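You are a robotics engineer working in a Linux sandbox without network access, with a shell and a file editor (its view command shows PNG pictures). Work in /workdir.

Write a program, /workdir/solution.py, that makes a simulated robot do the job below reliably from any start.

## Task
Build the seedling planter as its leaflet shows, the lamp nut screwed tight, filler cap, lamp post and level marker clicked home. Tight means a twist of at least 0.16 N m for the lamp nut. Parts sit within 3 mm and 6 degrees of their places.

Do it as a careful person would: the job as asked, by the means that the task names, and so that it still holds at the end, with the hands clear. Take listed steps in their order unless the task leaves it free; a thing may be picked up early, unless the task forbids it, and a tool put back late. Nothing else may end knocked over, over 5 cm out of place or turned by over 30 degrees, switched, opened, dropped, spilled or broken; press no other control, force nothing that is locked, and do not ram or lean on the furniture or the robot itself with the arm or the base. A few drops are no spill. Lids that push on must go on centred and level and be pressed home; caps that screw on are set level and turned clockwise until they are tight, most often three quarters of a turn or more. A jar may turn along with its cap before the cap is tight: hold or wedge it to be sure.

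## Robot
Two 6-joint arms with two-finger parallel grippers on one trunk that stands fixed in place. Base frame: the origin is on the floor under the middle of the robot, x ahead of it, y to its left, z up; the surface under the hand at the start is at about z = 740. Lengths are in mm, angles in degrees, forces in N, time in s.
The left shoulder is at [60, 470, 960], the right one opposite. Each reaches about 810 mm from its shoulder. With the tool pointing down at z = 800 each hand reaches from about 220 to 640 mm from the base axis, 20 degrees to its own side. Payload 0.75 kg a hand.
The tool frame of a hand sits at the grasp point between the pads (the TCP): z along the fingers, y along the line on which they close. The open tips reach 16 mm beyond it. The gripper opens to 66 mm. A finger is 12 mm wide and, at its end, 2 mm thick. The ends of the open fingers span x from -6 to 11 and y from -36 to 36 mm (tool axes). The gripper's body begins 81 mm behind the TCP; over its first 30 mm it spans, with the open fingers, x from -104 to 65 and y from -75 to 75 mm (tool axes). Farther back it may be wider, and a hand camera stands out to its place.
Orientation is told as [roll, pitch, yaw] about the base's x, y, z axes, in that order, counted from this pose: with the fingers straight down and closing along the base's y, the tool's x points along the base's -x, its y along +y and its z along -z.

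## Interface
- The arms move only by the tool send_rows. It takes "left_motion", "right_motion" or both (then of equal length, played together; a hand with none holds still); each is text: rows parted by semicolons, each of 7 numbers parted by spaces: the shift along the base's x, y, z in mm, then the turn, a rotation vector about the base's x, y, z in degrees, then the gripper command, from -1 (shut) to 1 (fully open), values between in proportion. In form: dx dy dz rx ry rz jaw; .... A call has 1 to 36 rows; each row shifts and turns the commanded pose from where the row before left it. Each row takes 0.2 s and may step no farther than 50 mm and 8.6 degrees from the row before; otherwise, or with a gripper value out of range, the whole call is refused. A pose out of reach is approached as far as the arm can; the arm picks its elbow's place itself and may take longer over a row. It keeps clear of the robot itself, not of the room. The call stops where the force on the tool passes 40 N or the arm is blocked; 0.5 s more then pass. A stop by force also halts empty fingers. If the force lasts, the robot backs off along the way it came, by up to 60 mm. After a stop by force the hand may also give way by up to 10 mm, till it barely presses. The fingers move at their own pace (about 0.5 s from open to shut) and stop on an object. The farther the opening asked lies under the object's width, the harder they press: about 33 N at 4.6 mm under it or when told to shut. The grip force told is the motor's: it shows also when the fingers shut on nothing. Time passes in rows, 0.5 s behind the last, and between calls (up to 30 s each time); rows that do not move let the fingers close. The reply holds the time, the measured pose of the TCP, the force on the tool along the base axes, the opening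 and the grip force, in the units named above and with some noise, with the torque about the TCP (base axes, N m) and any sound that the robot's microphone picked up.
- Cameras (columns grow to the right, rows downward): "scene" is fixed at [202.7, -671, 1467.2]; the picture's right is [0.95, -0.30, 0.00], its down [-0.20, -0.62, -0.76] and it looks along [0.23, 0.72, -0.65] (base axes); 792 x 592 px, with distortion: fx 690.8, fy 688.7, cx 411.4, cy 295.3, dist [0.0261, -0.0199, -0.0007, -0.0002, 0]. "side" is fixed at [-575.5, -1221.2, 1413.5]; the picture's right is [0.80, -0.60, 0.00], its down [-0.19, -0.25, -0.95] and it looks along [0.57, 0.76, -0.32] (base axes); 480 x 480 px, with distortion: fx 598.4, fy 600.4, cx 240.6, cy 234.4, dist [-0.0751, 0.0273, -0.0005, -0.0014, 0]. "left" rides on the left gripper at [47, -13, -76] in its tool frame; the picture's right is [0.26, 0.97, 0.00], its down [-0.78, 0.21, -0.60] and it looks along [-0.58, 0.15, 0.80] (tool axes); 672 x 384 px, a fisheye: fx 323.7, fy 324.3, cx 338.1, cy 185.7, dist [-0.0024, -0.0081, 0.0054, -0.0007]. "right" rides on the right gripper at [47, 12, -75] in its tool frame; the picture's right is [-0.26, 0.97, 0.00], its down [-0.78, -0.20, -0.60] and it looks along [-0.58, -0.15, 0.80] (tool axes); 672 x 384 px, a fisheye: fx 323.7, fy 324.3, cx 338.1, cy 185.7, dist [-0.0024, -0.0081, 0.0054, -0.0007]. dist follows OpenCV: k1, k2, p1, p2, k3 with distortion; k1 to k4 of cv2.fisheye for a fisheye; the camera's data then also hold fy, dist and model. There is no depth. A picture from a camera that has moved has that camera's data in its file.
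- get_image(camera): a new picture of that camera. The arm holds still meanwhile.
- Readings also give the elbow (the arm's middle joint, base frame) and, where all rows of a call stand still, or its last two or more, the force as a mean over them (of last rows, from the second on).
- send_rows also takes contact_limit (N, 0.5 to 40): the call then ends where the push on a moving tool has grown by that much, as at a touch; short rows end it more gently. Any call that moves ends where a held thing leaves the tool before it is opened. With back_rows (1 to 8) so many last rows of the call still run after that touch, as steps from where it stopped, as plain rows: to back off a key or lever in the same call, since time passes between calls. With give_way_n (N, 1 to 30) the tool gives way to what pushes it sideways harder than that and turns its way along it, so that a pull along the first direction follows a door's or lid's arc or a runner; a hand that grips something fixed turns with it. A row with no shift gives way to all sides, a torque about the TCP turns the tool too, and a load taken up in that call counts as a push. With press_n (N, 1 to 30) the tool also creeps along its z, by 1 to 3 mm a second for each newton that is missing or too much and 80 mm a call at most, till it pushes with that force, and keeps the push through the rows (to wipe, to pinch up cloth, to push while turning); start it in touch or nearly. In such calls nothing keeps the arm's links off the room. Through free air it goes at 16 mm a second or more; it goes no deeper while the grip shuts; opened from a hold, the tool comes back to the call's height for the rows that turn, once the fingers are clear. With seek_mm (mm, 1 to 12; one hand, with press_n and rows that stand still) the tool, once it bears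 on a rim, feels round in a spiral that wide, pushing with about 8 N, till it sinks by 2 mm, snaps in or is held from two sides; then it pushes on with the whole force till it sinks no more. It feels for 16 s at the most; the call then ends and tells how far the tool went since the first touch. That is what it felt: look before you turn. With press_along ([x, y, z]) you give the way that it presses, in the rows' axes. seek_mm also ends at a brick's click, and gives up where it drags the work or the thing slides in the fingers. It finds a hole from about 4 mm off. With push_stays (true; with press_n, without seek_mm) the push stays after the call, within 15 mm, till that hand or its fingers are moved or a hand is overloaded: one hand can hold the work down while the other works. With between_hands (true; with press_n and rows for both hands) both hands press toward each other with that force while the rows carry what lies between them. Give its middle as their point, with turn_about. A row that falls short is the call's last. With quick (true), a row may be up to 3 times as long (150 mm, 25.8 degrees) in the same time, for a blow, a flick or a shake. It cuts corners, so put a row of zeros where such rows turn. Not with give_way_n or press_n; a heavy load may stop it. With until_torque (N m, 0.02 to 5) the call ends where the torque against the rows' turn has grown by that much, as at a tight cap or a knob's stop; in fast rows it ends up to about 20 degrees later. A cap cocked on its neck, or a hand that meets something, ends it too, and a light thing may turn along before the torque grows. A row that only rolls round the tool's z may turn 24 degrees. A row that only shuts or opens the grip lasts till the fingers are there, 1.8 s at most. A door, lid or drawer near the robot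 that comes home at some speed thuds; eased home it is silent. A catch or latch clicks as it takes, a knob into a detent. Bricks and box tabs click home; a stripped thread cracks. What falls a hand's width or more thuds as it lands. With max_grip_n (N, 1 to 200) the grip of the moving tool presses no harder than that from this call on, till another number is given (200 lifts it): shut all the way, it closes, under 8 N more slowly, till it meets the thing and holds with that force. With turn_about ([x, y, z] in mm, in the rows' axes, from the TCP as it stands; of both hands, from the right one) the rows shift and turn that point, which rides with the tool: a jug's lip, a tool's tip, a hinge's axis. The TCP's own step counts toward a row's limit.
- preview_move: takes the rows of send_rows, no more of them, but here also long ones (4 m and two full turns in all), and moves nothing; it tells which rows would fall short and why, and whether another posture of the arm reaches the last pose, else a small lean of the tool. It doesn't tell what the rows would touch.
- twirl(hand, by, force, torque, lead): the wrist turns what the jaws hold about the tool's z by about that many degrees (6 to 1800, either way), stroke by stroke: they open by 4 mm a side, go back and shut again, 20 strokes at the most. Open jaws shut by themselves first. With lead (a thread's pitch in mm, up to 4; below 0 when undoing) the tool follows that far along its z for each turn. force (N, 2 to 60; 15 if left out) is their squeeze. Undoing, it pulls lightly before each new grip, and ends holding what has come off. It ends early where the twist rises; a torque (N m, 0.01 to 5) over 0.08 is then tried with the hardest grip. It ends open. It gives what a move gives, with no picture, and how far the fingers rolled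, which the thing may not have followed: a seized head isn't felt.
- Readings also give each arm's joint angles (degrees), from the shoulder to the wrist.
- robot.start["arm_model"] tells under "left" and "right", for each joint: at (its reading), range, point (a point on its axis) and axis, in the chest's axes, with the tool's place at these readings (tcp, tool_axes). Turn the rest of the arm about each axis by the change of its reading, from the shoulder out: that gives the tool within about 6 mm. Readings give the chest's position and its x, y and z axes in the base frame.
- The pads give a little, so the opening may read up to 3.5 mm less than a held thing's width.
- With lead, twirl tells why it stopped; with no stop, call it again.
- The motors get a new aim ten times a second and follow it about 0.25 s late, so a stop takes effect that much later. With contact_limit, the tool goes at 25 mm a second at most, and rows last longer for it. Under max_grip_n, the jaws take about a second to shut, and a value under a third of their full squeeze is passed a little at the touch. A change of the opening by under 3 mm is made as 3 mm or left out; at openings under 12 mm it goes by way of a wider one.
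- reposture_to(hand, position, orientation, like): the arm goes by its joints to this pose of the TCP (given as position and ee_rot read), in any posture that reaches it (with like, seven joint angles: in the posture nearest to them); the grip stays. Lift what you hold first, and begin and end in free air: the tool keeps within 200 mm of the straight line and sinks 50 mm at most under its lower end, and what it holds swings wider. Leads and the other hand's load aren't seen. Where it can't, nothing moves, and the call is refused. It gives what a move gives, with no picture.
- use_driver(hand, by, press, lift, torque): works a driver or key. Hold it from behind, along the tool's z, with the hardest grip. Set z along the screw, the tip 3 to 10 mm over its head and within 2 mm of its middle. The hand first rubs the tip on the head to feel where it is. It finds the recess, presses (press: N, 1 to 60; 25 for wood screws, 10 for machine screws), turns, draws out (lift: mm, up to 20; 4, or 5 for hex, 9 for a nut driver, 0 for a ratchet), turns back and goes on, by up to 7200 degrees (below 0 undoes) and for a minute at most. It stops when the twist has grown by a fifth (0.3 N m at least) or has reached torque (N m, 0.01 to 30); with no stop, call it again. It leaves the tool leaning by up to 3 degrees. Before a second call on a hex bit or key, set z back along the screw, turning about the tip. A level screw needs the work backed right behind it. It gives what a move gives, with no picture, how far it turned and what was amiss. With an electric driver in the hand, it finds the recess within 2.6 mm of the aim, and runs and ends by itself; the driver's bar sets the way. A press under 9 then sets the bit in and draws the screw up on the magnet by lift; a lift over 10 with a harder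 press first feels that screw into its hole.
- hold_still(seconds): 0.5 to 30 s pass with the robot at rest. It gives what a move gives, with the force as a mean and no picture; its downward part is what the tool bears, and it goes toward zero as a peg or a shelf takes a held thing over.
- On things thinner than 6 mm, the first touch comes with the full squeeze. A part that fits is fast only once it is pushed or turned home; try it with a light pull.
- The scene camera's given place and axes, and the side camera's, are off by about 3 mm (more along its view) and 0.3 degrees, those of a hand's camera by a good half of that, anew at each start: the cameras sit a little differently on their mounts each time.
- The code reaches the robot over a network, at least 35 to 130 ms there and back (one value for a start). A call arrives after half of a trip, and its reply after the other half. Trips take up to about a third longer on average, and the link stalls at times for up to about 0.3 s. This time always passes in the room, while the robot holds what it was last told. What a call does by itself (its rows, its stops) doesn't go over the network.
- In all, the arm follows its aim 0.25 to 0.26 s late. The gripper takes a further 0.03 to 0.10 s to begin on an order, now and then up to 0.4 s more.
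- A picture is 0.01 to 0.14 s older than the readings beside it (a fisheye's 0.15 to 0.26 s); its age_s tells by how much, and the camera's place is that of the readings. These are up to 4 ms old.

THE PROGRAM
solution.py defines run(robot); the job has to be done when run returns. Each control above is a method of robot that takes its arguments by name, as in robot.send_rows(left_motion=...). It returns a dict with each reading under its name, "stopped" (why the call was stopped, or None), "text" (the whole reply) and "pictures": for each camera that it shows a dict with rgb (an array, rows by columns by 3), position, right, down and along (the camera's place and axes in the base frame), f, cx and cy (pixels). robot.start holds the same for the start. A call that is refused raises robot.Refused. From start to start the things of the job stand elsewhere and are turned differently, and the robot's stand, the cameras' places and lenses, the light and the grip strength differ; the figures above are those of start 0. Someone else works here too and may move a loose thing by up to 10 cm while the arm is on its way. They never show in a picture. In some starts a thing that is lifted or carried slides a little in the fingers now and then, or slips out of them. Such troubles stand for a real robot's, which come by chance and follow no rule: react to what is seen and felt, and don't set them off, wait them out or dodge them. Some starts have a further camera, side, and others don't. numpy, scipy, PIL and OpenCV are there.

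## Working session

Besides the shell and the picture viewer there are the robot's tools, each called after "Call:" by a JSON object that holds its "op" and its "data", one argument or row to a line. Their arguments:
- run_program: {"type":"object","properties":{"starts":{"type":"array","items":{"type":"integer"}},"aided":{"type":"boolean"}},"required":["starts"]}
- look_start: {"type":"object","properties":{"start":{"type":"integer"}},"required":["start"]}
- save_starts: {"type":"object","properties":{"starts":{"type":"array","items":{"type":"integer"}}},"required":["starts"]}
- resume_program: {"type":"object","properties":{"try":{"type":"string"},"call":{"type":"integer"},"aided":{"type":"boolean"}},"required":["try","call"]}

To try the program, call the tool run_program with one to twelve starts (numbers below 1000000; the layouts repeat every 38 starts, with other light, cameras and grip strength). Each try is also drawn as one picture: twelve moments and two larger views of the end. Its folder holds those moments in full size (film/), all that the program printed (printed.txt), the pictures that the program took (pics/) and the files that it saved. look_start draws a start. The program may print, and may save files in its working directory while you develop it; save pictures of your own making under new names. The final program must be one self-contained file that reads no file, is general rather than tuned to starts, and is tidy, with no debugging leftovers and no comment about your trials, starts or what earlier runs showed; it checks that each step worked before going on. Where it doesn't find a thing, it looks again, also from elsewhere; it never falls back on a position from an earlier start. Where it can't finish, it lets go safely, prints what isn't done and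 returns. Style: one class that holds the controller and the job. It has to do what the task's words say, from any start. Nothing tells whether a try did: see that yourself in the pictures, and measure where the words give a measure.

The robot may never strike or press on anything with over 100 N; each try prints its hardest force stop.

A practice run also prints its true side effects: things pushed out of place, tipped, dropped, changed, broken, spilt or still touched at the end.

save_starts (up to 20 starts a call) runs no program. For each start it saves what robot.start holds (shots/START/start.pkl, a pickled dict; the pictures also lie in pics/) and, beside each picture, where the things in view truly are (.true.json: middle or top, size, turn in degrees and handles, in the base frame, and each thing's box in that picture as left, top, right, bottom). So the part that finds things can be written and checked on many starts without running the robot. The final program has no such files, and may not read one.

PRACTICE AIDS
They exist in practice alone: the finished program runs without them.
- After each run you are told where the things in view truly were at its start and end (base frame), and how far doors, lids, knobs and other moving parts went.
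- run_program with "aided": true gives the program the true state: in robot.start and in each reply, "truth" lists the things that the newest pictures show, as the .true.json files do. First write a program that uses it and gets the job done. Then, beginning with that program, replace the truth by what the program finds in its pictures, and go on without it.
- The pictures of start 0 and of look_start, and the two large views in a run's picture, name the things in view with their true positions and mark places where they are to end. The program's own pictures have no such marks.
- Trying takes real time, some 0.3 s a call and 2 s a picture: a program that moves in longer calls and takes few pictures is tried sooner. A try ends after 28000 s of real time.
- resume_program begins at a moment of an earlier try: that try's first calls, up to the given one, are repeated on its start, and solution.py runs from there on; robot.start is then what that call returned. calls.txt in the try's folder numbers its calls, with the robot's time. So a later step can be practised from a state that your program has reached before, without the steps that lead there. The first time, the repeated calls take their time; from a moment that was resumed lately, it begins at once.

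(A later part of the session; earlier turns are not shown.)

```bash
cd /workdir && cat src/3_models.py
```

```text
# ---------------------------------------------------------------- the kit

WORK_AREA = np.array([(235, -490), (860, 650)])
HOLES = [(x, -22) for x in (-105, -35, 35, 105)]
STEM, NECK, FENCE, SOCKET = (105, 30), (-105, 30), (-45, 28.2), (0, 78.2)


def kind(parts, grips, fold=24, count=1, drop=0, sure=1.0):
    """A kind of part: it looks the same fold times in a turn, and a fit that scores sure is taken to be it.

    Its grips are (pinch point, yaw or None, width).
    """
    return Bag(model=shape(*parts), grips=grips, fold=fold, count=count, drop=drop, sure=sure)


POST = [block('steel', (7.95, 7.95), (5, 174.7)), block('black', (11.7, 11.7), (149.7, 155)), rod('steel', 2.7, (174, 188))]
HOLDER = [block('wood', (21.7, 21.7), (0, 30))]
KINDS = {
    'trough': kind([lathe('green', [(10.1, 0, 4.5), (10.7, 62, 2.4)], core=(134.1, 49.1)),
                    block('green', (17.7, 19.5), (0, 62), (0, 76.5)),
                    lathe(None, [(5.7, 5), (5.7, 62, 2.4)], core=(134.1, 49.1)), block(None, (8.3, 8.3), (20, 62), SOCKET),
                    block('black', (19.15, 15.1), (5, 12.5), FENCE), block(None, (17.95, 13.9), (5, 12.5), FENCE),
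                    rod('black', 17.6, (5, 16), STEM), rod(None, 16.5, (5, 16), STEM)],
                   [((142.3, -10, 48), 90, 6), ((-112, -57.3, 48), 0, 6)], fold=1, sure=1.1),
    'deck': kind([block('white', (145, 59.2), (7, 10.5)), block('white', (26, 6), (8, 33.5), (0, 19.8), 1.5),
                  rod('white', 13.3, (9, 22.7), NECK), rod(None, 10.2, (7, 22.7), NECK), rod(None, 5.2, (7, 10.5), STEM),
                  *[rod(None, 17.4, (7, 10.5), at) for at in HOLES]], [((0, 19.8, 20), 0, 12)], fold=1, sure=1.1),
    'head': kind([block('white', (11, 40), (0, 18.3), (0, -50)), block('white', (13.9, 13.9), (0, 22.3)),
                  block(None, (8.3, 8.3), (0, 22.3)), block('white', (124.8, 23), (0, 18.3), (0, -100), 3.8)],
                 [((0, -64, 9), 90, 22)], fold=1, sure=1.1),
    'post': kind(HOLDER + POST, [((0, 0, 164), 0, 16), ((0, 0, 164), 90, 16)], fold=4, sure=0.9),
    'pump': kind([block('black', (17, 13), (0, 24.6), bevel=1.5), rod('blue', 6.9, (24.6, 50), bevel=1)],
                 [((0, 0, 37), None, 14)], fold=2),
    'pot': kind([lathe('black', [(14, 0), (17.2, 32)]), rod('black', 20.1, (32, 41), bevel=0.3),
                 lathe(None, [(12, 3), (14.7, 41)])], [((0, 0, 37), None, 40)], count=4, drop=4),
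    'plug': kind([lathe('brown', [(11.5, 0), (14.6, 50)])], [((0, 0, 43), None, 29)], count=4, drop=5),
    'dome': kind([lathe('clear', [(23, 0), (21.6, 41, 8.5)])], [((0, 0, 22), None, 45)], count=4, sure=0.6),
    'float': kind([rod('white', 15, (0, 18.5), bevel=1), lathe('white', [(4.05, 18.5), (4.05, 83), (2.7, 85)])], [((0, 0, 68), None, 8)]),
    'cap': kind([rod('blue', 16.4, (0, 15.7), bevel=1)], [((0, 0, 9.5), None, 33)]),
    'nut': kind([lathe('black', [(14.7, 0, 2), (14.7, 16.5, 0.5)])], [((0, 0, 10), None, 29)]),
    'marker': kind([lathe('red', [(8, 0), (8, 11), (5, 15)])], [((0, 0, 8), None, 16)]),
}
BARE_POST, EMPTY_HOLDER = shape(*POST), shape(*HOLDER)
# Kept clear of: the robot's stand, the wall, and the part of the table to the right of the kit.
SURROUNDINGS = [(shape(block('black', half, (0, height))), upright(*at)) for at, half, height in (
    ((23, 0), (160, 700), 95), ((550, 760), (500, 100), 600), ((600, -680), (400, 200), 45))]
LEAFLET = shape(block('white', (120, 225), (0, 90), (120, 0)), block('white', (100, 225), (0, 330), (140, 0)))
WORKPLACE = upright(392, 20, yaw=180)


def fitting(parent, seat, entry, play, force=0):
    """How a part goes in: its seat on its parent, how high above it they first meet, the play, and the push to click."""
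    return Bag(parent=parent, seat=frame(seat), entry=entry, play=play, force=force)


FITTINGS = {
    'pump': [fitting('trough', (*FENCE, 5), 7.5, 0.8)],
    'float': [fitting('trough', (*STEM, 5), 11, 1.3)],
    'deck': [fitting('trough', (0, 0, 55), 28, 1.1)],
    'marker': [fitting('float', (0, 0, 76), 9, 0.7, 22)],
    'cap': [fitting('deck', (*NECK, 10.5), 12.2, 0.7, 22)],
    'pot': [fitting('deck', (*at, -21.5), 32, 2) for at in HOLES[::-1]],
    'plug': [fitting('deck', (*at, -18.5), 38, 2) for at in HOLES[::-1]],
    'dome': [fitting('deck', (*at, 10.5), 21, 1.3) for at in HOLES[::-1]],
    'post': [fitting('trough', (*SOCKET, 15), 42, 0.5, 22)],
    'head': [fitting('post', (0, 0, 155), 20, 0.5)],
    'nut': [fitting('post', (0, 0, 177.3), 10.7, 0.6)],
}


def towed(start, point, marks):
    """The poses that the trough slides through as a point of it is drawn from mark to mark."""
    route = [start]
    for mark in marks:
        at = apply(route[-1], point)[:2]
        arm, step = at - route[-1][:2, 3], mark - at
        T = upright(0, 0, yaw=yaw_of(route[-1]) + (arm[0] * step[1] - arm[1] * step[0]) / (125 ** 2 + arm @ arm) / DEGREE)
        route.append(frame(np.r_[mark - apply(T, point)[:2], 0]) @ T)
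    return route


# ---------------------------------------------------------------- an arm

UPPER_ARM, FOREARM, WRIST = np.array([59.6, 0, 300]), 300.0, 199.8
FLANGE = np.array([[0, 0, 1], [0, 1, 0], [-1, 0, 0.0]])
LIMITS = np.array([(-160, -98, -64, -168, 12, -170), (160, 66, 82, 168, 120, 170)]) * DEGREE
COMPLIANCE = np.array([0.27, 0.43, 0.3, 2.0, 0.9, 1.0]) * DEGREE / 1000
FRICTION = np.array([0.13, 1.1, 0.5, 0.2, 0.22, 0.18]) * DEGREE
LOCAL_LAG = np.array([0.04, 0.12, 0.12, 0.08, 0.1, 0.06]) * DEGREE


def forward(shoulder, q):
    """The tool's pose at the joint angles q, and a point on each joint's axis with its direction."""
    upper = turn((0, 0, q[0])) @ turn((0, q[1], 0))
    fore = upper @ turn((0, q[2], 0)) @ turn((q[3], 0, 0))
    hand = fore @ turn((0, q[4], 0)) @ turn((q[5], 0, 0))
    elbow = shoulder + upper @ UPPER_ARM
    wrist = elbow + FOREARM * fore[:, 0]
    return (frame(wrist + WRIST * hand[:, 0], hand @ FLANGE), np.array([shoulder, shoulder, elbow, wrist, wrist, wrist]),
            np.array([UP, upper[:, 1], upper[:, 1], fore[:, 0], fore[:, 1], hand[:, 0]]))


def backward(shoulder, tool):
    """The joint angles of a tool's pose, elbow up; a stretched arm if it is out of reach."""
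    x, y, z = tool[:3, 3] - WRIST * tool[:3, 2] - shoulder
    span, upper = math.hypot(x, y, z), math.hypot(*UPPER_ARM)
    bend = math.acos(max(-1, min(1, (span ** 2 - upper ** 2 - FOREARM ** 2) / (2 * upper * FOREARM))))
    rise = math.atan2(z, math.hypot(x, y)) + math.atan2(FOREARM * math.sin(bend), upper + FOREARM * math.cos(bend))
    crank, swing = math.atan2(UPPER_ARM[2], UPPER_ARM[0]), math.atan2(y, x)
    M = turn((0, rise - bend, 0)) @ turn((0, 0, -swing)) @ tool[:3, :3] @ FLANGE.T
    return np.array([swing, crank - rise, bend - crank, math.atan2(M[1, 0], -M[2, 0]),
                     math.acos(max(-1, min(1, M[0, 0]))), math.atan2(M[0, 1], M[0, 2])])


def torques(points, axes, at, force):
    """The joints' torques (N mm) from a force at a point of the tool."""
    return (axes * np.cross(at - points, force)).sum(1)


def weight_on_joints(shoulder, q):
    """About what the arm's own weight puts on each joint, in N m."""
    tool, points, axes = forward(shoulder, q)
    masses = [(tool[:3, 3] - 110 * tool[:3, 2], 6), (points[3], 3), (points[2], 2)]
    return sum(torques(points, axes, at, -0.008 * UP) * (np.arange(6) < joints) for at, joints in masses)


def lattice(x, y, z, radius):
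    """Balls of a radius at all combinations of these coordinates."""
    return np.array([(*p, radius) for p in itertools.product(x, y, z)], float)


def hand_balls(opening):
    """Balls (x, y, z, radius) in the tool's frame that stand for the hand with its cameras."""
    finger = [lattice(np.linspace(*x, 3), y, [z], radius) for x, y, z, radius in (
        ((-1, 9), (0, 2.4), 16, 0), ((-4, 10.5), (0.8, 5.7), 8, 0.5), ((-7, 12), (1.6, 9), 0, 1),
        ((-11, 15), (2.6, 13), -10, 1), ((-15, 18), (3.5, 17), -20, 1.5), ((-21, 22), (6, 15, 23.5), -35, 2),
        ((-26, 30), (8, 17, 25), -50, 3), ((-20, 20), (30, 40), -59, 4))]
    finger = np.vstack(finger) + [0, opening / 2, 0, 0]
    return np.vstack([finger, finger * [1, -1, 1, 1], lattice((-18, 0, 18), np.linspace(-71, 71, 11), [-89], 8),
                      lattice((28, 45, 62), (-18, 0, 18), (-75, -90), 10),
                      lattice((-35, -55, -75, -96), (-15, 15), (-108, -134), 12),
                      lattice([0], [0], (-125, -150, -175, -200), 42)])


def grasp(point, yaw, tilt):
    """The tool's pose in a thing's frame when it pinches that point."""
    return frame(point) @ pointing(yaw, tilt) @ frame(-PINCH)


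def lifted(T, rise):
    return frame((0, 0, rise)) @ T


def backed(tool, way):
    return tool @ frame((0, 0, -way))


def awkwardness(tool):
    """A cost for a tilted tool, and for a camera that looks at the fingertips from low down."""
    sight = tool[:3, :3] @ unit(PINCH - MOUNT[:3, 3] * [1, 0, 1])
    return ((180 - lean_of(tool)) / 35) ** 2 + (max(math.acos(-sight[2]) / DEGREE - 42, 0) / 20) ** 2


def straight(start, goal):
    way = difference(start, goal)
    return [start @ nudge(way * share) for share in np.linspace(0, 1, int(norm(way[:3]) / 12) + 2)]


def paced(shoulder, path, fastest=42):
    """The rows along a path of joint angles: slow at both ends, and within a row's limits between."""
    tools = [forward(shoulder, q)[0] for q in path]
    steps = np.array([difference(a, b) for a, b in zip(tools, tools[1:])])
    way = np.r_[0, np.cumsum(np.maximum(norm(steps[:, :3]), 310 * norm(steps[:, 3:])) + 1e-6)]
    marks = [0]
    while marks[-1] < way[-1]:
        marks.append(marks[-1] + min(fastest, 10 + 0.8 * marks[-1], 2.5 + 0.5 * (way[-1] - marks[-1])))
    return np.array([np.interp(marks[1:], way, joint) for joint in path.T]).T


PINCH = np.array([4, 0, 11.0])
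TILTS = (0, 10, -10, 20, -20, 30, -30, 38, -38, 45, -45, 52, -52)
HOVER, PICK_SPARE, PLACE_SPARE = 50, 18, 9
# What the arm's error model leaves over, and the least error of a fit.
LOCAL_ERROR = np.array([0.6, 0.6, 0.6, 0.12 * DEGREE, 0.12 * DEGREE, 0.12 * DEGREE])
FIT_ERROR = np.array([0.15, 0.15, 0.2, 0.15 * DEGREE, 0.15 * DEGREE, 0.1 * DEGREE])


SURVEY = [[(450, 90), (570, 70), (540, 280), (690, 430), (430, 450)], [(450, -40), (570, -30), (540, -210), (690, -320), (420, -330)]]
SEARCH_SPOTS = np.array([(x, y) for y in (60, 260, 480, -140, -340) for x in (340, 520, 700)])
```

```bash
cd /workdir && cat src/4_class.py src/5_plan.py
```

```text
class Trouble(Exception):
    """A step did not work."""


class Builder:
    """The controller and the job."""

    def __init__(self, robot):
        self.robot = robot
        self.x, self.P = np.zeros(0), np.zeros((0, 0))
        self.hands = [self.new_hand(name) for name in MOUNTS]
        self.things = [Bag(name=name, kind=kind, model=kind.model, slot=self.new_states(np.zeros(6)), parent=None,
                           base=None, known=False, seen=False, done=False)
                       for name, kind in KINDS.items() for _ in range(kind.count)]
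        self.fixtures = list(SURROUNDINGS)
        self.floor = 960
        self.read(robot.start)
        for hand in self.hands:
            self.reckon_aim(hand)
            hand.looked = hand.q

    def new_hand(self, name):
        """An arm's state. Its errors are: joint offsets, their sag under weight, the base's shift, and a local rest."""
        start = self.robot.start
        points = np.add(start['arm_model'][name]['point'], start['chest position'])
        errors = np.r_[np.array([0.5, 1, 1, 1.5, 3, 2.5]) * DEGREE, np.array([0, 0.06, 0.06, 0.3, 0.3, 0]) * DEGREE,
                       7, 5, 4, LOCAL_ERROR]
        return Bag(name=name, shoulder=np.r_[points[0, :2], points[1, 2]], slot=self.new_states(errors),
                   mount=MOUNTS[name], tables=[], opening=66.0, held=None, out=True, side=np.zeros(6),
                   lag=np.r_[-300 * COMPLIANCE, FRICTION, np.zeros(13)],
                   lag_doubt=np.diag(np.r_[120 * COMPLIANCE, 0.3 * FRICTION, LOCAL_LAG, np.zeros(7)] ** 2))

    def all(self, name):
        return [thing for thing in self.things if thing.name == name]

    def the(self, name):
        return self.all(name)[0]

    # ------------------------------------------------------------ driving

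    def read(self, reply):
        for hand in self.hands:
            R = Rotation.from_euler('xyz', reply[hand.name + '_ee_rot'], degrees=True).as_matrix() * [-1, 1, -1]
            hand.q = backward(hand.shoulder, frame(reply[hand.name + '_position'], R))
            hand.gap = reply[hand.name + '_finger_gap']

    def lag_terms(self, hand, q, side):
        """What the joints trail their aims by, term by term: the arm's weight, friction, a local rest, and the load."""
        tool, points, axes = forward(hand.shoulder, q)
        load = COMPLIANCE * torques(points, axes, tool[:3, 3], UP)
        return np.c_[np.diag(weight_on_joints(hand.shoulder, q)), np.diag(side), np.eye(6), load, np.zeros((6, 6))]

    def aim_for(self, hand, q, side):
        return q + self.lag_terms(hand, q, side) @ hand.lag

    def reckon_aim(self, hand):
        """Takes the commanded pose from the readings, as is needed whenever the robot itself has set it."""
        hand.aim = forward(hand.shoulder, self.aim_for(hand, hand.q, np.zeros(6)))[0]
        hand.lag_doubt[19:] = hand.lag_doubt[:, 19:] = 0
        hand.lag_doubt[19:, 19:] = np.diag(np.repeat([7, 0.8 * DEGREE], 3) ** 2)

    def note_load(self, hand, weight):
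        hand.lag[18] = weight
        hand.lag_doubt[18] = hand.lag_doubt[:, 18] = 0
        hand.lag_doubt[18, 18] = (weight / 2) ** 2

    def learn_lag(self, hand, moved, way):
        """Refines the lag's terms, and the commanded pose, by where the moved joints have come to rest."""
        kept = np.ones(25)
        kept[12:18] = math.exp(-way / 0.3 - 0.02)
        hand.lag *= kept
        hand.lag_doubt *= np.outer(kept, kept)
        hand.lag_doubt[6:18, 6:18] += np.diag(np.r_[0.06 * FRICTION, LOCAL_LAG] ** 2) * (1 - kept[12] ** 2)
        tool, points, axes = forward(hand.shoulder, hand.q)
        by_pose = np.linalg.inv(np.c_[np.cross(axes, tool[:3, 3] - points), axes @ tool[:3, :3]].T)[moved]
        H = np.c_[self.lag_terms(hand, hand.q, hand.side)[moved, :19], -by_pose]
        noise = by_pose @ np.diag(np.repeat([0.2, 0.15 * DEGREE], 3) ** 2) @ by_pose.T + np.eye(len(H)) * (0.02 * DEGREE) ** 2
        gain = hand.lag_doubt @ H.T @ np.linalg.inv(H @ hand.lag_doubt @ H.T + noise)
        hand.lag += gain @ (backward(hand.shoulder, hand.aim) - self.aim_for(hand, hand.q, hand.side))[moved]
        hand.lag_doubt -= gain @ H @ hand.lag_doubt
        hand.aim = frame(hand.lag[19:22]) @ hand.aim @ frame(R=turn(hand.lag[22:]))
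        hand.lag[19:] = 0

    def send(self, hand, aims, **options):
        """Sends the commanded pose through these joint angles. Returns whether all rows ran."""
        rows = []
        for aim in aims:
            goal = forward(hand.shoulder, aim)[0]
            step = np.r_[goal[:3, 3] - hand.aim[:3, 3], hand.aim[:3, :3] @ difference(hand.aim, goal)[3:] / DEGREE]
            n = int(max(norm(step[:3]) / 49, norm(step[3:]) / 8.5)) + 1
            rows += [' '.join('%.4f' % v for v in (*step / n, hand.opening / 33 - 1))] * n
            hand.aim = goal
        for i in range(0, len(rows), 36):
            reply = self.robot.send_rows(**{hand.name + '_motion': ';'.join(rows[i:i + 36])}, **options)
            self.read(reply)
            if reply['stopped'] or 'out of reach' in reply['text']:
                self.reckon_aim(hand)
                return False
        return True

    def drive(self, hand, path, free=True):
        """Moves along a path of joint angles, a row each, with each joint's aim ahead of it by its lag."""
        start, at, aims = hand.q, hand.q, []
        for q in path:
            moves = abs(q - at) > 0.025 * DEGREE
            side = np.where(moves, np.sign(q - at), hand.side)
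            if not aims and (side != hand.side).any():
                aims.append(self.aim_for(hand, at, side))
            hand.side, at = side, np.where(moves, q, at)
            aims.append(self.aim_for(hand, at, side))
        whole = self.send(hand, aims + aims[-1:])
        if whole and free and (at != start).any():
            self.learn_lag(hand, at != start, norm(at - start))
        return whole

    def glide(self, hand, goal, step=12.0, free=True):
        """Moves the tool straight to a true pose, step mm a row, and slower at the end."""
        start = self.pose(hand)
        way = difference(start, goal)
        n = int(max(norm(way[:3]), 150 * norm(way[3:])) / step) + 1
        shares = np.r_[np.arange(1, n) / n, 1 - 0.3 / n, 1] if n > 1 else [1]
        return self.drive(hand, [self.joints(hand, start @ nudge(way * share)) for share in shares], free)

    def settle(self, hand, goal, point, tolerance):
        """Brings the tool to a true pose until its point is within tolerance, sideways, of where it should be."""
        for _ in range(4):
            here = self.pose(hand)
            miss = apply(goal, point) - apply(here, point)
            if norm(miss * [1, 1, 0.3]) < tolerance and norm(difference(here, goal)[3:]) < (0.3 + tolerance) * DEGREE:
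                break
            self.glide(hand, goal)

    def grip(self, hand, opening):
        hand.opening = opening
        self.send(hand, [backward(hand.shoulder, hand.aim)] * 3)

    # ------------------------------------------------------------ where things are

    def new_states(self, spreads):
        n = len(self.x)
        self.x, self.P = np.r_[self.x, 0 * spreads], block_diag(self.P, np.diag(spreads ** 2))
        return slice(n, len(self.x))

    def locate(self, node):
        """The true pose of a hand or thing, and how the filter's states nudge it in the base frame."""
        if node is None:
            return np.eye(4), np.zeros((6, len(self.x)))
        x = self.x[node.slot]
        if hasattr(node, 'shoulder'):
            sag = weight_on_joints(node.shoulder, node.q)
            T, points, axes = forward(node.shoulder + x[12:15], node.q + x[:6] + sag * x[6:12])
            T, twists = T @ nudge(x[15:]), np.c_[np.cross(points, axes), axes].T
            J = np.zeros((6, len(self.x)))
            J[:, node.slot] = np.c_[twists, twists * sag, np.eye(6, 3), adjoint(T)]
        else:
            T, J = self.locate(node.parent)
            T = T @ node.base @ nudge(x)
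            J[:, node.slot] += adjoint(T)
        return T, J

    def pose(self, node):
        return self.locate(node)[0]

    def joints(self, hand, tool):
        """The readings at which the tool truly has this pose."""
        x = self.x[hand.slot]
        q = backward(hand.shoulder + x[12:15], tool @ inverse(nudge(x[15:]))) - x[:6]
        return q - weight_on_joints(hand.shoulder, q) * x[6:12]

    def put(self, thing, parent, base, spreads):
        """Notes that a thing is at base in its parent's frame, to within spreads (mm, degrees)."""
        thing.parent, thing.base, thing.known = parent, base, True
        self.x[thing.slot] = self.P[thing.slot] = self.P[:, thing.slot] = 0
        self.loosen(thing, spreads)

    def loosen(self, thing, spreads):
        self.P[thing.slot, thing.slot] += np.diag((np.array(spreads) * [1, 1, 1, DEGREE, DEGREE, DEGREE]) ** 2)

    def relative(self, hand, thing):
        """A thing's pose in a hand camera's frame, and how the filter's states nudge it."""
        (tool, by_hand), (T, by_thing) = self.locate(hand), self.locate(thing)
        return inverse(tool @ hand.mount) @ T, adjoint(inverse(T)) @ (by_thing - by_hand)

    def absorb(self, hand, thing, found):
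        """Updates the filter with a fit."""
        centred = adjoint(frame(thing.model.middle))
        floor = centred @ np.diag(FIT_ERROR ** 2) @ centred.T
        prior = self.x
        for _ in range(3):
            pose, J = self.relative(hand, thing)
            gain = self.P @ J.T @ np.linalg.inv(np.eye(6) + found.weights @ (J @ self.P @ J.T + floor))
            self.x = prior + gain @ (found.pull + found.weights @ (difference(pose, found.pose) + J @ (self.x - prior)))
        self.P = self.P - gain @ found.weights @ J @ self.P
        self.P = (self.P + self.P.T) / 2

    # ------------------------------------------------------------ looking

    def photograph(self, hand):
        data = self.robot.get_image(camera=hand.name)['pictures'][hand.name]
        pic = picture(data, hand.mount, hand.gap)
        usual = np.median(hand.tables, 0) if hand.tables else np.array([4.8, -0.32, 0.03])
        table = table_colour(pic, usual, 0.05 if hand.tables else 0.22)
        if table is not None:
            hand.tables.append(table)
            usual = np.r_[table[0], np.median(hand.tables, 0)[1:]]
        develop(pic, usual)
        return pic

    def match(self, pic, hand, thing):
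        """Fits a thing's model to a picture, from where the filter expects it."""
        pose, J = self.relative(hand, thing)
        middle = apply(pose, thing.model.middle)
        if norm(middle) > 520 + thing.model.size or middle[2] < -thing.model.size:
            return None
        others = []
        for other in self.things:
            if other.known and other is not thing:
                place = self.relative(hand, other)[0]
                there = apply(place, other.model.middle)
                if norm(unit(there) - unit(middle)) < other.model.size / norm(there) + thing.model.size / norm(middle):
                    others.append((other.model, place))
        return fit(pic, thing.model, pose, J @ self.P @ J.T, others)

    def look(self, hand, *wanted):
        """Takes a picture, follows the wanted things and those on the table, and seeks the missing ones.

        Returns whether all wanted things were seen.
        """
        pic = self.photograph(hand)
        local = slice(hand.slot.stop - 6, hand.slot.stop)
        kept = math.exp(-norm(hand.q - hand.looked) / 0.5 - 0.02)
        hand.looked = hand.q
        self.x[local] *= kept
        self.P[local] *= kept
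        self.P[:, local] *= kept
        self.P[local, local] += np.diag(LOCAL_ERROR ** 2) * (1 - kept ** 2)
        for thing in self.things:
            thing.seen = False
        lying = [t for t in self.things if t.known and t.parent is None and all(t is not w for w in wanted)]
        for k, thing in enumerate([t for t in wanted if t.known] + lying):
            if thing.parent is None:
                self.loosen(thing, [0.3, 0.3, 0.02, 0.01, 0.01, 0.1])
            found = self.match(pic, hand, thing)
            if found is None:
                continue
            plain_view = found.share > 0.8 and k >= len(wanted)
            if found.score > (thing.kind.sure - 0.15 if plain_view else 0.25 + 0.4 * thing.kind.sure):
                self.absorb(hand, thing, found)
                thing.seen = True
            elif thing.parent is None and (plain_view or found.score < 0.5 * thing.kind.sure and found.share > 0.5):
                thing.known = False
        for thing in self.things:
            if not thing.known:
                self.discover(pic, hand, thing)
        return all(thing.seen for thing in wanted)

    def discover(self, pic, hand, thing):
        """Seeks a thing among the pixels that no known thing explains."""
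        covered = np.zeros(pic.free.shape, np.uint8)
        for other in self.things:
            if other.known:
                uv = project(pic, apply(self.relative(hand, other)[0], other.model.P)).astype(np.int32)
                for part in np.unique(other.model.part):
                    cv2.fillConvexPoly(covered, cv2.convexHull(uv[other.model.part == part]), 1)
        unknown = pic.free & (cv2.dilate(covered, np.ones((5, 5), np.uint8)) == 0)
        fold = thing.kind.fold
        yaws = [0] if fold == 24 else np.arange(0, 360 / fold, 12 if fold == 1 else 22.5)
        rests = [upright(0, 0, yaw=yaw) for yaw in yaws]
        last, best = thing.base, None
        for guess in guesses(pic, self.pose(hand) @ hand.mount, thing.model, rests, unknown):
            self.put(thing, None, guess, [8, 8, 0.3, 0.1, 0.1, 8 * (fold < 24)])
            found = self.match(pic, hand, thing)
            if found and found.score > (best[0] if best else thing.kind.sure) and found.share > 0.6 and found.count > 20:
                best = found.score, guess, found
        thing.known, thing.base = False, last
        if best:
            self.put(thing, None, best[1], [20, 20, 0.3, 0.1, 0.1, 15 * (fold < 24)])
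            self.absorb(hand, thing, best[2])
            thing.seen = True

    # ------------------------------------------------------------ planning

    def obstacles(self, *but):
        """The models of all that stands about, with the inverses of their poses and their middles."""
        placed_models = [(t.model, self.pose(t)) for t in self.things if t.base is not None and all(t is not b for b in but)]
        return [(model, inverse(T), apply(T, model.middle)) for model, T in placed_models + self.fixtures]

    def clearance(self, balls, obstacles):
        """The least distance from these balls (base frame) to the obstacles, up to 30 mm."""
        P, radius, least = balls[:, :3], balls[:, 3], 30.0
        for model, to_model, middle in obstacles:
            near = norm(P - middle) - radius < model.size + least
            if near.any():
                least = min(least, (distance(model.parts, apply(to_model, P[near])) - radius[near]).min())
        return least

    def room(self, hand, tool, balls, obstacles):
        """How clear of the table and the obstacles the forearm and these balls (tool's frame) are."""
        points = forward(hand.shoulder, backward(hand.shoulder, tool))[1]
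        balls = np.vstack([np.c_[apply(tool, balls[:, :3]), balls[:, 3]],
                           np.c_[np.linspace(points[2], points[3], 7), np.full(7, 45)]])
        return min(self.clearance(balls, obstacles), (balls[:, 2] - balls[:, 3]).min() - TABLE)

    def strain(self, hand, *tools):
        """A cost for how near to its limits the arm is at these poses of the tool."""
        worst = 0
        for tool in tools:
            q = backward(hand.shoulder + self.x[hand.slot][12:15], tool) - self.x[hand.slot][:6]
            if (q < LIMITS[0]).any() or (q > LIMITS[1]).any():
                return np.inf
            q = q / DEGREE
            worst = max(worst, (max(-42 - q[2], 0) / 18) ** 2 + (max(32 - q[4], 0) / 15) ** 2 + (q[3] / 70) ** 2
                        + (max(abs(q[5]) - 150, 0) / 25) ** 2 + (max(q[1] - 58, 0) / 10) ** 2)
        return worst

    def plan(self, thing, goal, rise, hands=None):
        """The best way to carry a thing to a goal that it meets from rise above: cost, hand, grasp, goal and width."""
        start, obstacles, options = self.pose(thing), self.obstacles(thing), []
        for hand, (point, across, width), tilt in itertools.product(hands or self.hands, thing.kind.grips, TILTS):
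            yaws = np.arange(0, 360, 15) if across is None else np.array([across, across + 180])
            turns = np.arange(0, 360, 360 // thing.kind.fold)
            picks, places = {}, {}
            for yaw in yaws:
                tool = start @ grasp(point, yaw, tilt)
                picks[yaw] = self.strain(hand, tool, backed(tool, HOVER), lifted(tool, 40)) + awkwardness(tool) / 3
            for yaw in np.unique((yaws[:, None] + turns) % 360):
                tool = goal @ grasp(point, yaw, tilt)
                places[yaw] = self.strain(hand, tool, lifted(tool, rise)) + awkwardness(tool)
            for yaw, spin in itertools.product(yaws, turns):
                cost = picks[yaw] + places[(yaw + spin) % 360]
                if cost < np.inf:
                    options.append((cost + abs(wrap(yaw_of(goal) + spin - yaw_of(start))) / 600,
                                    hand, point, width, tilt, yaw, spin))
        best, rooms = Bag(cost=np.inf), {}
        for cost, hand, point, width, tilt, yaw, spin in sorted(options, key=lambda option: option[0]):
            if cost > best.cost:
                break
            for end, pose, angle, spare in (('pick', start, yaw, PICK_SPARE), ('place', goal, (yaw + spin) % 360, PLACE_SPARE)):
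                key = end, hand.name, point, tilt, angle
                if key not in rooms:
                    tool = pose @ grasp(point, angle, tilt)
                    balls = hand_balls(min(width + spare, 66))
                    balls[:, 3] -= 6 * (balls[:, 2] > 0)
                    rooms[key] = self.room(hand, lifted(tool, thing.kind.drop * (end == 'place')), balls, obstacles)
                cost += np.inf if rooms[key] < 1 else (max(8 - rooms[key], 0) / 4) ** 2
            if cost < best.cost:
                best = Bag(cost=cost, hand=hand, grasp=grasp(point, yaw, tilt), spin=upright(0, 0, 0, spin), width=width)
        return best

    def raised(self, hand, tool, height):
        """The tool's pose lifted to at least that height, and drawn in as far as the arm's reach asks."""
        tool = lifted(tool, max(height - tool[2, 3], 0))
        inward = unit((hand.shoulder - tool[:3, 3]) * [1, 1, 0])
        for _ in range(40):
            if backward(hand.shoulder, tool)[2] > -58 * DEGREE or height == 0:
                break
            tool = frame(6 * inward) @ tool
        return tool

    def travel(self, hand, goal):
        """Takes the tool to a true pose, no higher than is needed to pass over what stands between."""
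        for other in self.hands:
            if other is not hand and other.out:
                self.rest(other)
        hand.out = True
        start, obstacles = self.pose(hand), self.obstacles(hand.held)
        balls = hand_balls(max(hand.opening, hand.gap))
        if hand.held:
            P = apply(inverse(start) @ self.pose(hand.held), hand.held.model.P)
            balls = np.vstack([balls, np.c_[P, np.zeros(len(P))][::len(P) // 150 + 1]])
        ends = [self.room(hand, tool, balls, obstacles) for tool in (start, goal)]
        offset = self.joints(hand, goal) - backward(hand.shoulder, goal)
        best = None
        for height in [0, *np.arange(min(start[2, 3], goal[2, 3]) + 25, 1130, 25)]:
            over = [self.raised(hand, tool, height) for tool in (start, goal)]
            path = [backward(hand.shoulder, tool) for tool in straight(start, over[0])]
            across = [backward(hand.shoulder, tool) for tool in over]
            path += list(np.linspace(*across, int(abs(across[1] - across[0]) @ [35, 35, 25, 10, 12, 8]) + 2))
            path += [backward(hand.shoulder, tool) for tool in straight(over[1], goal)]
            if np.min(np.array(path)[:, 4]) < 8 * DEGREE:
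                continue
            spare = np.inf
            for q in path:
                tool = forward(hand.shoulder, q)[0]
                need = min(16, *(room - 1 + 0.1 * norm(tool[:3, 3] - end[:3, 3]) for room, end in zip(ends, (start, goal))))
                spare = min(spare, self.room(hand, tool, balls, obstacles) - need)
                if best and spare < best[0]:
                    break
            if best is None or spare > best[0]:
                best = spare, path
            if spare >= 0:
                break
        if best is None or best[0] < -10:
            raise Trouble('no free way for the %s hand' % hand.name)
        path = np.array(best[1])
        path += np.linspace(hand.q - path[0], offset, len(path))
        self.drive(hand, paced(hand.shoulder, path))

    def rest(self, hand):
        """Takes a hand out of the other's way."""
        others_out = [other.out for other in self.hands]
        for other in self.hands:
            other.out = False
        self.travel(hand, frame(hand.shoulder * [1, 0.9, 0] + [230, 0, 990]) @ pointing(0, 0))
        for other, out in zip(self.hands, others_out):
            other.out = out and other is not hand

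    def view(self, hand, point, distance=300, avoid=()):
        """Takes a hand to where its camera sees a point well, from another side than the directions in avoid."""
        obstacles, balls, here, options = self.obstacles(hand.held), hand_balls(66), hand.q, []
        for yaw, tilt, far in itertools.product(range(-180, 180, 20), (-15, 0, 15, 30), (1, 1.2, 1.45)):
            tool = pointing(yaw, tilt)
            sight = tool[:3, :3] @ unit(np.array([-0.42 if hand.held is None else -0.25, 0, 1]))
            tool[:3, 3] = point - far * distance * sight - tool[:3, :3] @ hand.mount[:3, 3]
            cost = self.strain(hand, tool)
            if cost < np.inf:
                cost += 4 * (far - 1) + norm(backward(hand.shoulder, tool) - here) / 2 + (tilt / 40) ** 2
                options.append((cost + sum(4 * math.exp(-(norm(sight - s) / 0.35) ** 2) for s in avoid), tool, sight))
        for _, tool, sight in sorted(options, key=lambda option: option[0]):
            if self.room(hand, tool, balls, obstacles) > 25 + 40 * bool(hand.held) and tool[2, 3] > self.floor:
                self.travel(hand, tool)
                return sight
        return None
```

```bash
cd /workdir && cat src/6_job.py
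```

```text
    # ------------------------------------------------------------ handling

    def find(self, thing, first=None):
        """Looks for a thing where it last was, and then all over the table."""
        sights = []
        last = [] if thing.base is None else [(self.pose(thing)[:2, 3], far) for far in (250, 300, 330)]
        kin = [self.pose(t)[:2, 3] for t in self.all(thing.name) if t.base is not None] or [WORKPLACE[:2, 3]]
        for spot, far in last + [(spot, 280) for spot in SEARCH_SPOTS[norm(SEARCH_SPOTS - np.mean(kin, 0)).argsort()]]:
            hand = min(self.hands, key=lambda h: norm(h.shoulder[:2] - spot) + 1000 * bool(h.held) - 80 * h.out)
            hand, first = first or hand, None
            hand.opening = hand.opening if hand.held else 66
            sights.append(self.view(hand, np.r_[spot, TABLE + 20], far, [s for s in sights[-2:] if s is not None]))
            if sights[-1] is not None and self.look(hand, thing):
                return
        raise Trouble('the %s is not to be found' % thing.name)

    def pick(self, thing, way):
        """Grips a thing by a planned way, aiming anew from just above it."""
        hand, planned = way.hand, self.pose(thing)
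        hand.opening = 66
        self.travel(hand, backed(planned @ way.grasp, HOVER))
        for _ in range(3):
            if not self.look(hand, thing):
                thing.known = thing.parent is not None
                raise Trouble('the %s is not where it was' % thing.name)
            if norm(self.pose(thing)[:3, 3] - planned[:3, 3]) > 20:
                raise Trouble('the %s has been moved' % thing.name)
            above = backed(self.pose(thing) @ way.grasp, HOVER)
            if norm(difference(self.pose(hand), above)[:2]) < 6:
                break
            self.glide(hand, above)
        tool = self.pose(thing) @ way.grasp
        hand.opening = min(way.width + PICK_SPARE, 66)
        self.glide(hand, backed(tool, 22))
        self.glide(hand, backed(tool, 3), 8)
        self.settle(hand, tool, PINCH, 0.9)
        base = inverse(self.pose(hand)) @ self.pose(thing)
        self.grip(hand, 0)
        if abs(hand.gap - way.width + 1.5) > 4:
            self.let_go(hand, way.width + PICK_SPARE)
            raise Trouble('the %s was missed' % thing.name)
        base[1, 3] -= apply(base @ way.grasp, PINCH)[1]
        self.put(thing, hand, base, [1, 1, 1, 1, 1, 1.5 * (thing.kind.fold < 24)])
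        hand.held = thing

    def let_go(self, hand, opening):
        """Opens the fingers and draws them back."""
        self.grip(hand, min(opening, 66))
        hand.held = None
        self.glide(hand, backed(self.pose(hand), 45), 14, free=False)

    def check_hold(self, hand):
        if hand.gap < 2:
            thing, hand.held = hand.held, None
            self.put(thing, None, upright(*self.pose(thing)[:2, 3]), [20, 20, 1, 1, 1, 0])
            thing.known = False
            raise Trouble('the %s slipped out' % thing.name)

    def tool_for(self, hand, parent, seat, rise):
        """The tool's pose that holds its thing rise above a seat in the parent's frame."""
        held = hand.held
        return self.pose(parent) @ seat @ frame((0, 0, rise)) @ inverse(held.base @ nudge(self.x[held.slot]))

    def miss(self, thing, parent, seat):
        """Where a thing is from its seat."""
        return difference(self.pose(parent) @ seat, self.pose(thing))

    def park(self, thing, corridor):
        """Sets a thing down at a free spot outside the corridor."""
        start = self.pose(thing)
        obstacles = self.obstacles(thing) + corridor
        spots = [np.array([x, y, TABLE + 10]) for x in range(262, 480, 18) for y in range(-420, 560, 18)]
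        spots = [s for s in spots if self.clearance(np.r_[s, thing.model.hi[0] + 12][None], obstacles) >= 30]
        for spot in sorted(spots, key=lambda s: norm(s - start[:3, 3]) + s[0])[:40:3]:
            seat = upright(*spot[:2], yaw=yaw_of(start))
            way = self.plan(thing, seat, 40)
            if way.cost < 6:
                break
        else:
            raise Trouble('no place to set the %s aside' % thing.name)
        hand, seat = way.hand, seat @ way.spin
        self.take(thing, way)
        self.travel(hand, self.tool_for(hand, None, seat, 20))
        self.check_hold(hand)
        self.loosen(thing, [1.5, 1.5, 1.5, 2, 2, 0])
        self.look(hand, thing)
        self.glide(hand, self.tool_for(hand, None, seat, -1.5), 7, free=False)
        here = self.pose(thing)
        self.put(thing, None, upright(*here[:2, 3], yaw=yaw_of(here)), [2, 2, 0.3, 0.1, 0.1, 3 * (thing.kind.fold < 24)])
        self.let_go(hand, way.width + PICK_SPARE)

    # ------------------------------------------------------------ the job

    def survey(self):
        """Finds the cameras' mounts and the parts."""
        for hand in self.hands:
            hand.mount = fit_mount(self.photograph(hand), hand.mount, hand.gap)
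            self.look(hand)
        for hand, spots in zip(self.hands[::-1], SURVEY[::-1]):
            for spot in spots:
                if self.view(hand, np.r_[spot, TABLE + 20]) is not None:
                    self.look(hand)
        for thing in self.things:
            if not thing.known:
                self.find(thing)
        self.floor = 0
        trough = self.pose(self.the('trough'))
        self.fixtures.append((LEAFLET, upright(max(trough[0, 3] + 110, 705), trough[1, 3])))

    def trough_route(self, start, point):
        """The roomiest way to tow a point of the trough to where it lies at the workplace."""
        trough = self.the('trough')
        large = self.obstacles(*[t for t in self.things if t.name not in ('deck', 'head')])
        P = trough.model.P[trough.model.P[:, 2] > 55][::3] * [1, 1, 0.2]
        first, last = apply(start, point)[:2], apply(WORKPLACE, point)[:2]
        share, routes = np.linspace(0, 1, int(norm(last - first) / 12) + 3)[1:, None], []
        for bow in (0, -0.06, 0.06, -0.12, 0.12, -0.18, 0.18):
            aside = 4 * bow * share * (1 - share) * (last - first)[::-1] * [-1, 1]
            route = towed(start, point, first + share * (last - first) + aside)
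            room = np.array([self.clearance(np.c_[apply(T, P), np.zeros(len(P))], large) for T in route])
            routes.append((np.minimum(room - 14, 0).sum() - abs(bow), route))
        return max(routes, key=lambda entry: entry[0])[1]

    def clear_way(self, route):
        """Sets aside the small parts that the trough would meet on a route."""
        corridor = [(self.the('trough').model, inverse(T), T[:3, 3]) for T in route]
        for thing in self.things:
            foot = np.r_[self.pose(thing)[:2, 3], TABLE + 3, thing.model.hi[0]]
            if thing.model.size < 60 and self.clearance(foot[None], corridor) < 18:
                self.park(thing, corridor)

    def tow(self, point, across, width):
        """Pinches the trough's wall at a point and draws that to its place; the wrist follows the trough's swing."""
        trough, best = self.the('trough'), Bag(cost=np.inf)
        route, obstacles = self.trough_route(self.pose(trough), point), self.obstacles(trough)
        for hand, yaw, tilt in itertools.product(self.hands, (across, across + 180), TILTS[:7]):
            grip = grasp(point, yaw, tilt)
            tools = [backed(route[0] @ grip, HOVER)] + [T @ grip for T in route[::4] + route[-1:]]
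            cost = self.strain(hand, *tools) + (tilt / 25) ** 2
            if cost < best.cost and min(self.room(hand, tool, hand_balls(25), obstacles) for tool in tools) > 8:
                best = Bag(cost=cost, hand=hand, grasp=grip, width=width)
        if best.cost == np.inf:
            raise Trouble('no way to tow the trough')
        hand = best.hand
        self.pick(trough, best)
        tools = [self.tool_for(hand, None, T, 0) for T in route]
        self.drive(hand, paced(hand.shoulder, np.array([self.joints(hand, tool) for tool in tools]), 25), free=False)
        self.drive(hand, [2 * self.joints(hand, tools[-1]) - hand.q], free=False)
        here = self.pose(trough)
        self.put(trough, None, upright(*here[:2, 3], yaw=yaw_of(here)), [8, 8, 0.3, 0.1, 0.1, 5])
        self.let_go(hand, 30)
        self.find(trough, hand)

    def fetch_trough(self):
        """Tows the trough, end by end, to where both arms reach all of it."""
        trough = self.the('trough')
        for _ in range(6):
            route, due = [self.pose(trough)], []
            for grip in trough.kind.grips:
                if norm(apply(route[-1], grip[0]) - apply(WORKPLACE, grip[0])) > 12:
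                    route += self.trough_route(route[-1], grip[0])
                    due.append(grip)
            if not due:
                return
            self.clear_way(route)
            self.tow(*due[0])

    def aim_held(self, hand, parent):
        """Looks at the held thing, which may have slid in the fingers, and at what it is to go into."""
        self.check_hold(hand)
        self.loosen(hand.held, [0.7, 0.7, 0.7, 1, 1, hand.held.kind.fold < 24])
        self.look(hand, hand.held, parent)
        if not hand.held.seen:
            self.loosen(hand.held, [4, 4, 4, 8, 8, 8 * (hand.held.kind.fold < 24)])
            self.look(hand, hand.held, parent)
        if not hand.held.seen or not parent.seen:
            raise Trouble('the %s or the %s is not seen' % (hand.held.name, parent.name))

    def insert(self, hand, parent, seat, how):
        """Lowers the held thing into its seat; where it lands on the rim, it is lifted and aimed anew."""
        thing = hand.held
        self.travel(hand, self.tool_for(hand, parent, seat, how.entry + 16))
        self.aim_held(hand, parent)
        for attempt in range(5):
            foot = apply(inverse(self.pose(hand)), self.pose(thing)[:3, 3])
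            self.glide(hand, self.tool_for(hand, parent, seat, how.entry + 6))
            self.aim_held(hand, parent)
            self.settle(hand, self.tool_for(hand, parent, seat, how.entry + 3), foot, 0.6 * how.play)
            self.glide(hand, self.tool_for(hand, parent, seat, thing.kind.drop or -2.5), 4 + how.entry / 8, free=False)
            if self.miss(thing, parent, seat)[2] < max(how.entry - 3.5, thing.kind.drop + 3):
                return
        raise Trouble('the %s does not go in' % thing.name)

    def push(self, hand, force):
        """Presses the held thing straight down with about that force, and eases off."""
        tool, points, axes = forward(hand.shoulder, hand.q)
        at = tool[:3, 3] + self.pose(hand.held)[:3, 3] - self.pose(hand)[:3, 3]
        extra = COMPLIANCE * torques(points, axes, at, -force * UP)
        hand.side = np.sign(extra) * (abs(extra) > 0.1 * DEGREE)
        self.send(hand, [self.aim_for(hand, hand.q + share * extra, hand.side) for share in (0.3, 0.6, 0.8, 1, 1)])
        self.send(hand, [self.aim_for(hand, hand.q, hand.side)] * 2)

    def take(self, thing, way):
        """Grips a thing and lifts it clear."""
        rise = 45 if thing.parent or thing.name == 'post' else 22
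        start = self.pose(thing)
        self.pick(thing, way)
        if thing.name == 'post' and thing.model is not BARE_POST:
            thing.model = BARE_POST
            self.fixtures.append((EMPTY_HOLDER, start))
        self.glide(way.hand, lifted(self.pose(way.hand), rise), free=False)
        self.check_hold(way.hand)

    def choose(self, name, how):
        """The loose part of that name that is best taken to a seat next, and the way to do it."""
        goal, options = self.pose(self.the(how.parent)) @ how.seat, []
        loose = [t for t in self.all(name) if not t.done]
        for thing in sorted(loose, key=lambda t: min(norm(h.shoulder - self.pose(t)[:3, 3]) for h in self.hands)):
            options.append((thing, self.plan(thing, goal, how.entry + 16)))
            if options[-1][1].cost < 5:
                break
        return min(options, key=lambda option: option[1].cost)

    def fit_in(self, name, how):
        """Takes a part from where it is to its seat."""
        parent = self.the(how.parent)
        thing, way = self.choose(name, how)
        if way.cost == np.inf:
            raise Trouble('no way to carry the %s' % name)
        hand, seat = way.hand, how.seat @ way.spin
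        self.take(thing, way)
        self.insert(hand, parent, seat, how)
        if how.force:
            self.push(hand, how.force)
        self.put(thing, parent, how.seat, [1.5, 1.5, 2, 2, 2, 2 * (thing.kind.fold < 24)])
        self.let_go(hand, way.width + PLACE_SPARE)
        self.look(hand, thing, parent)
        thing.done = True

    def job(self):
        self.fetch_trough()
        for name, fittings in FITTINGS.items():
            for how in fittings:
                self.fit_in(name, how)


def run(robot):
    Builder(robot).build()
```

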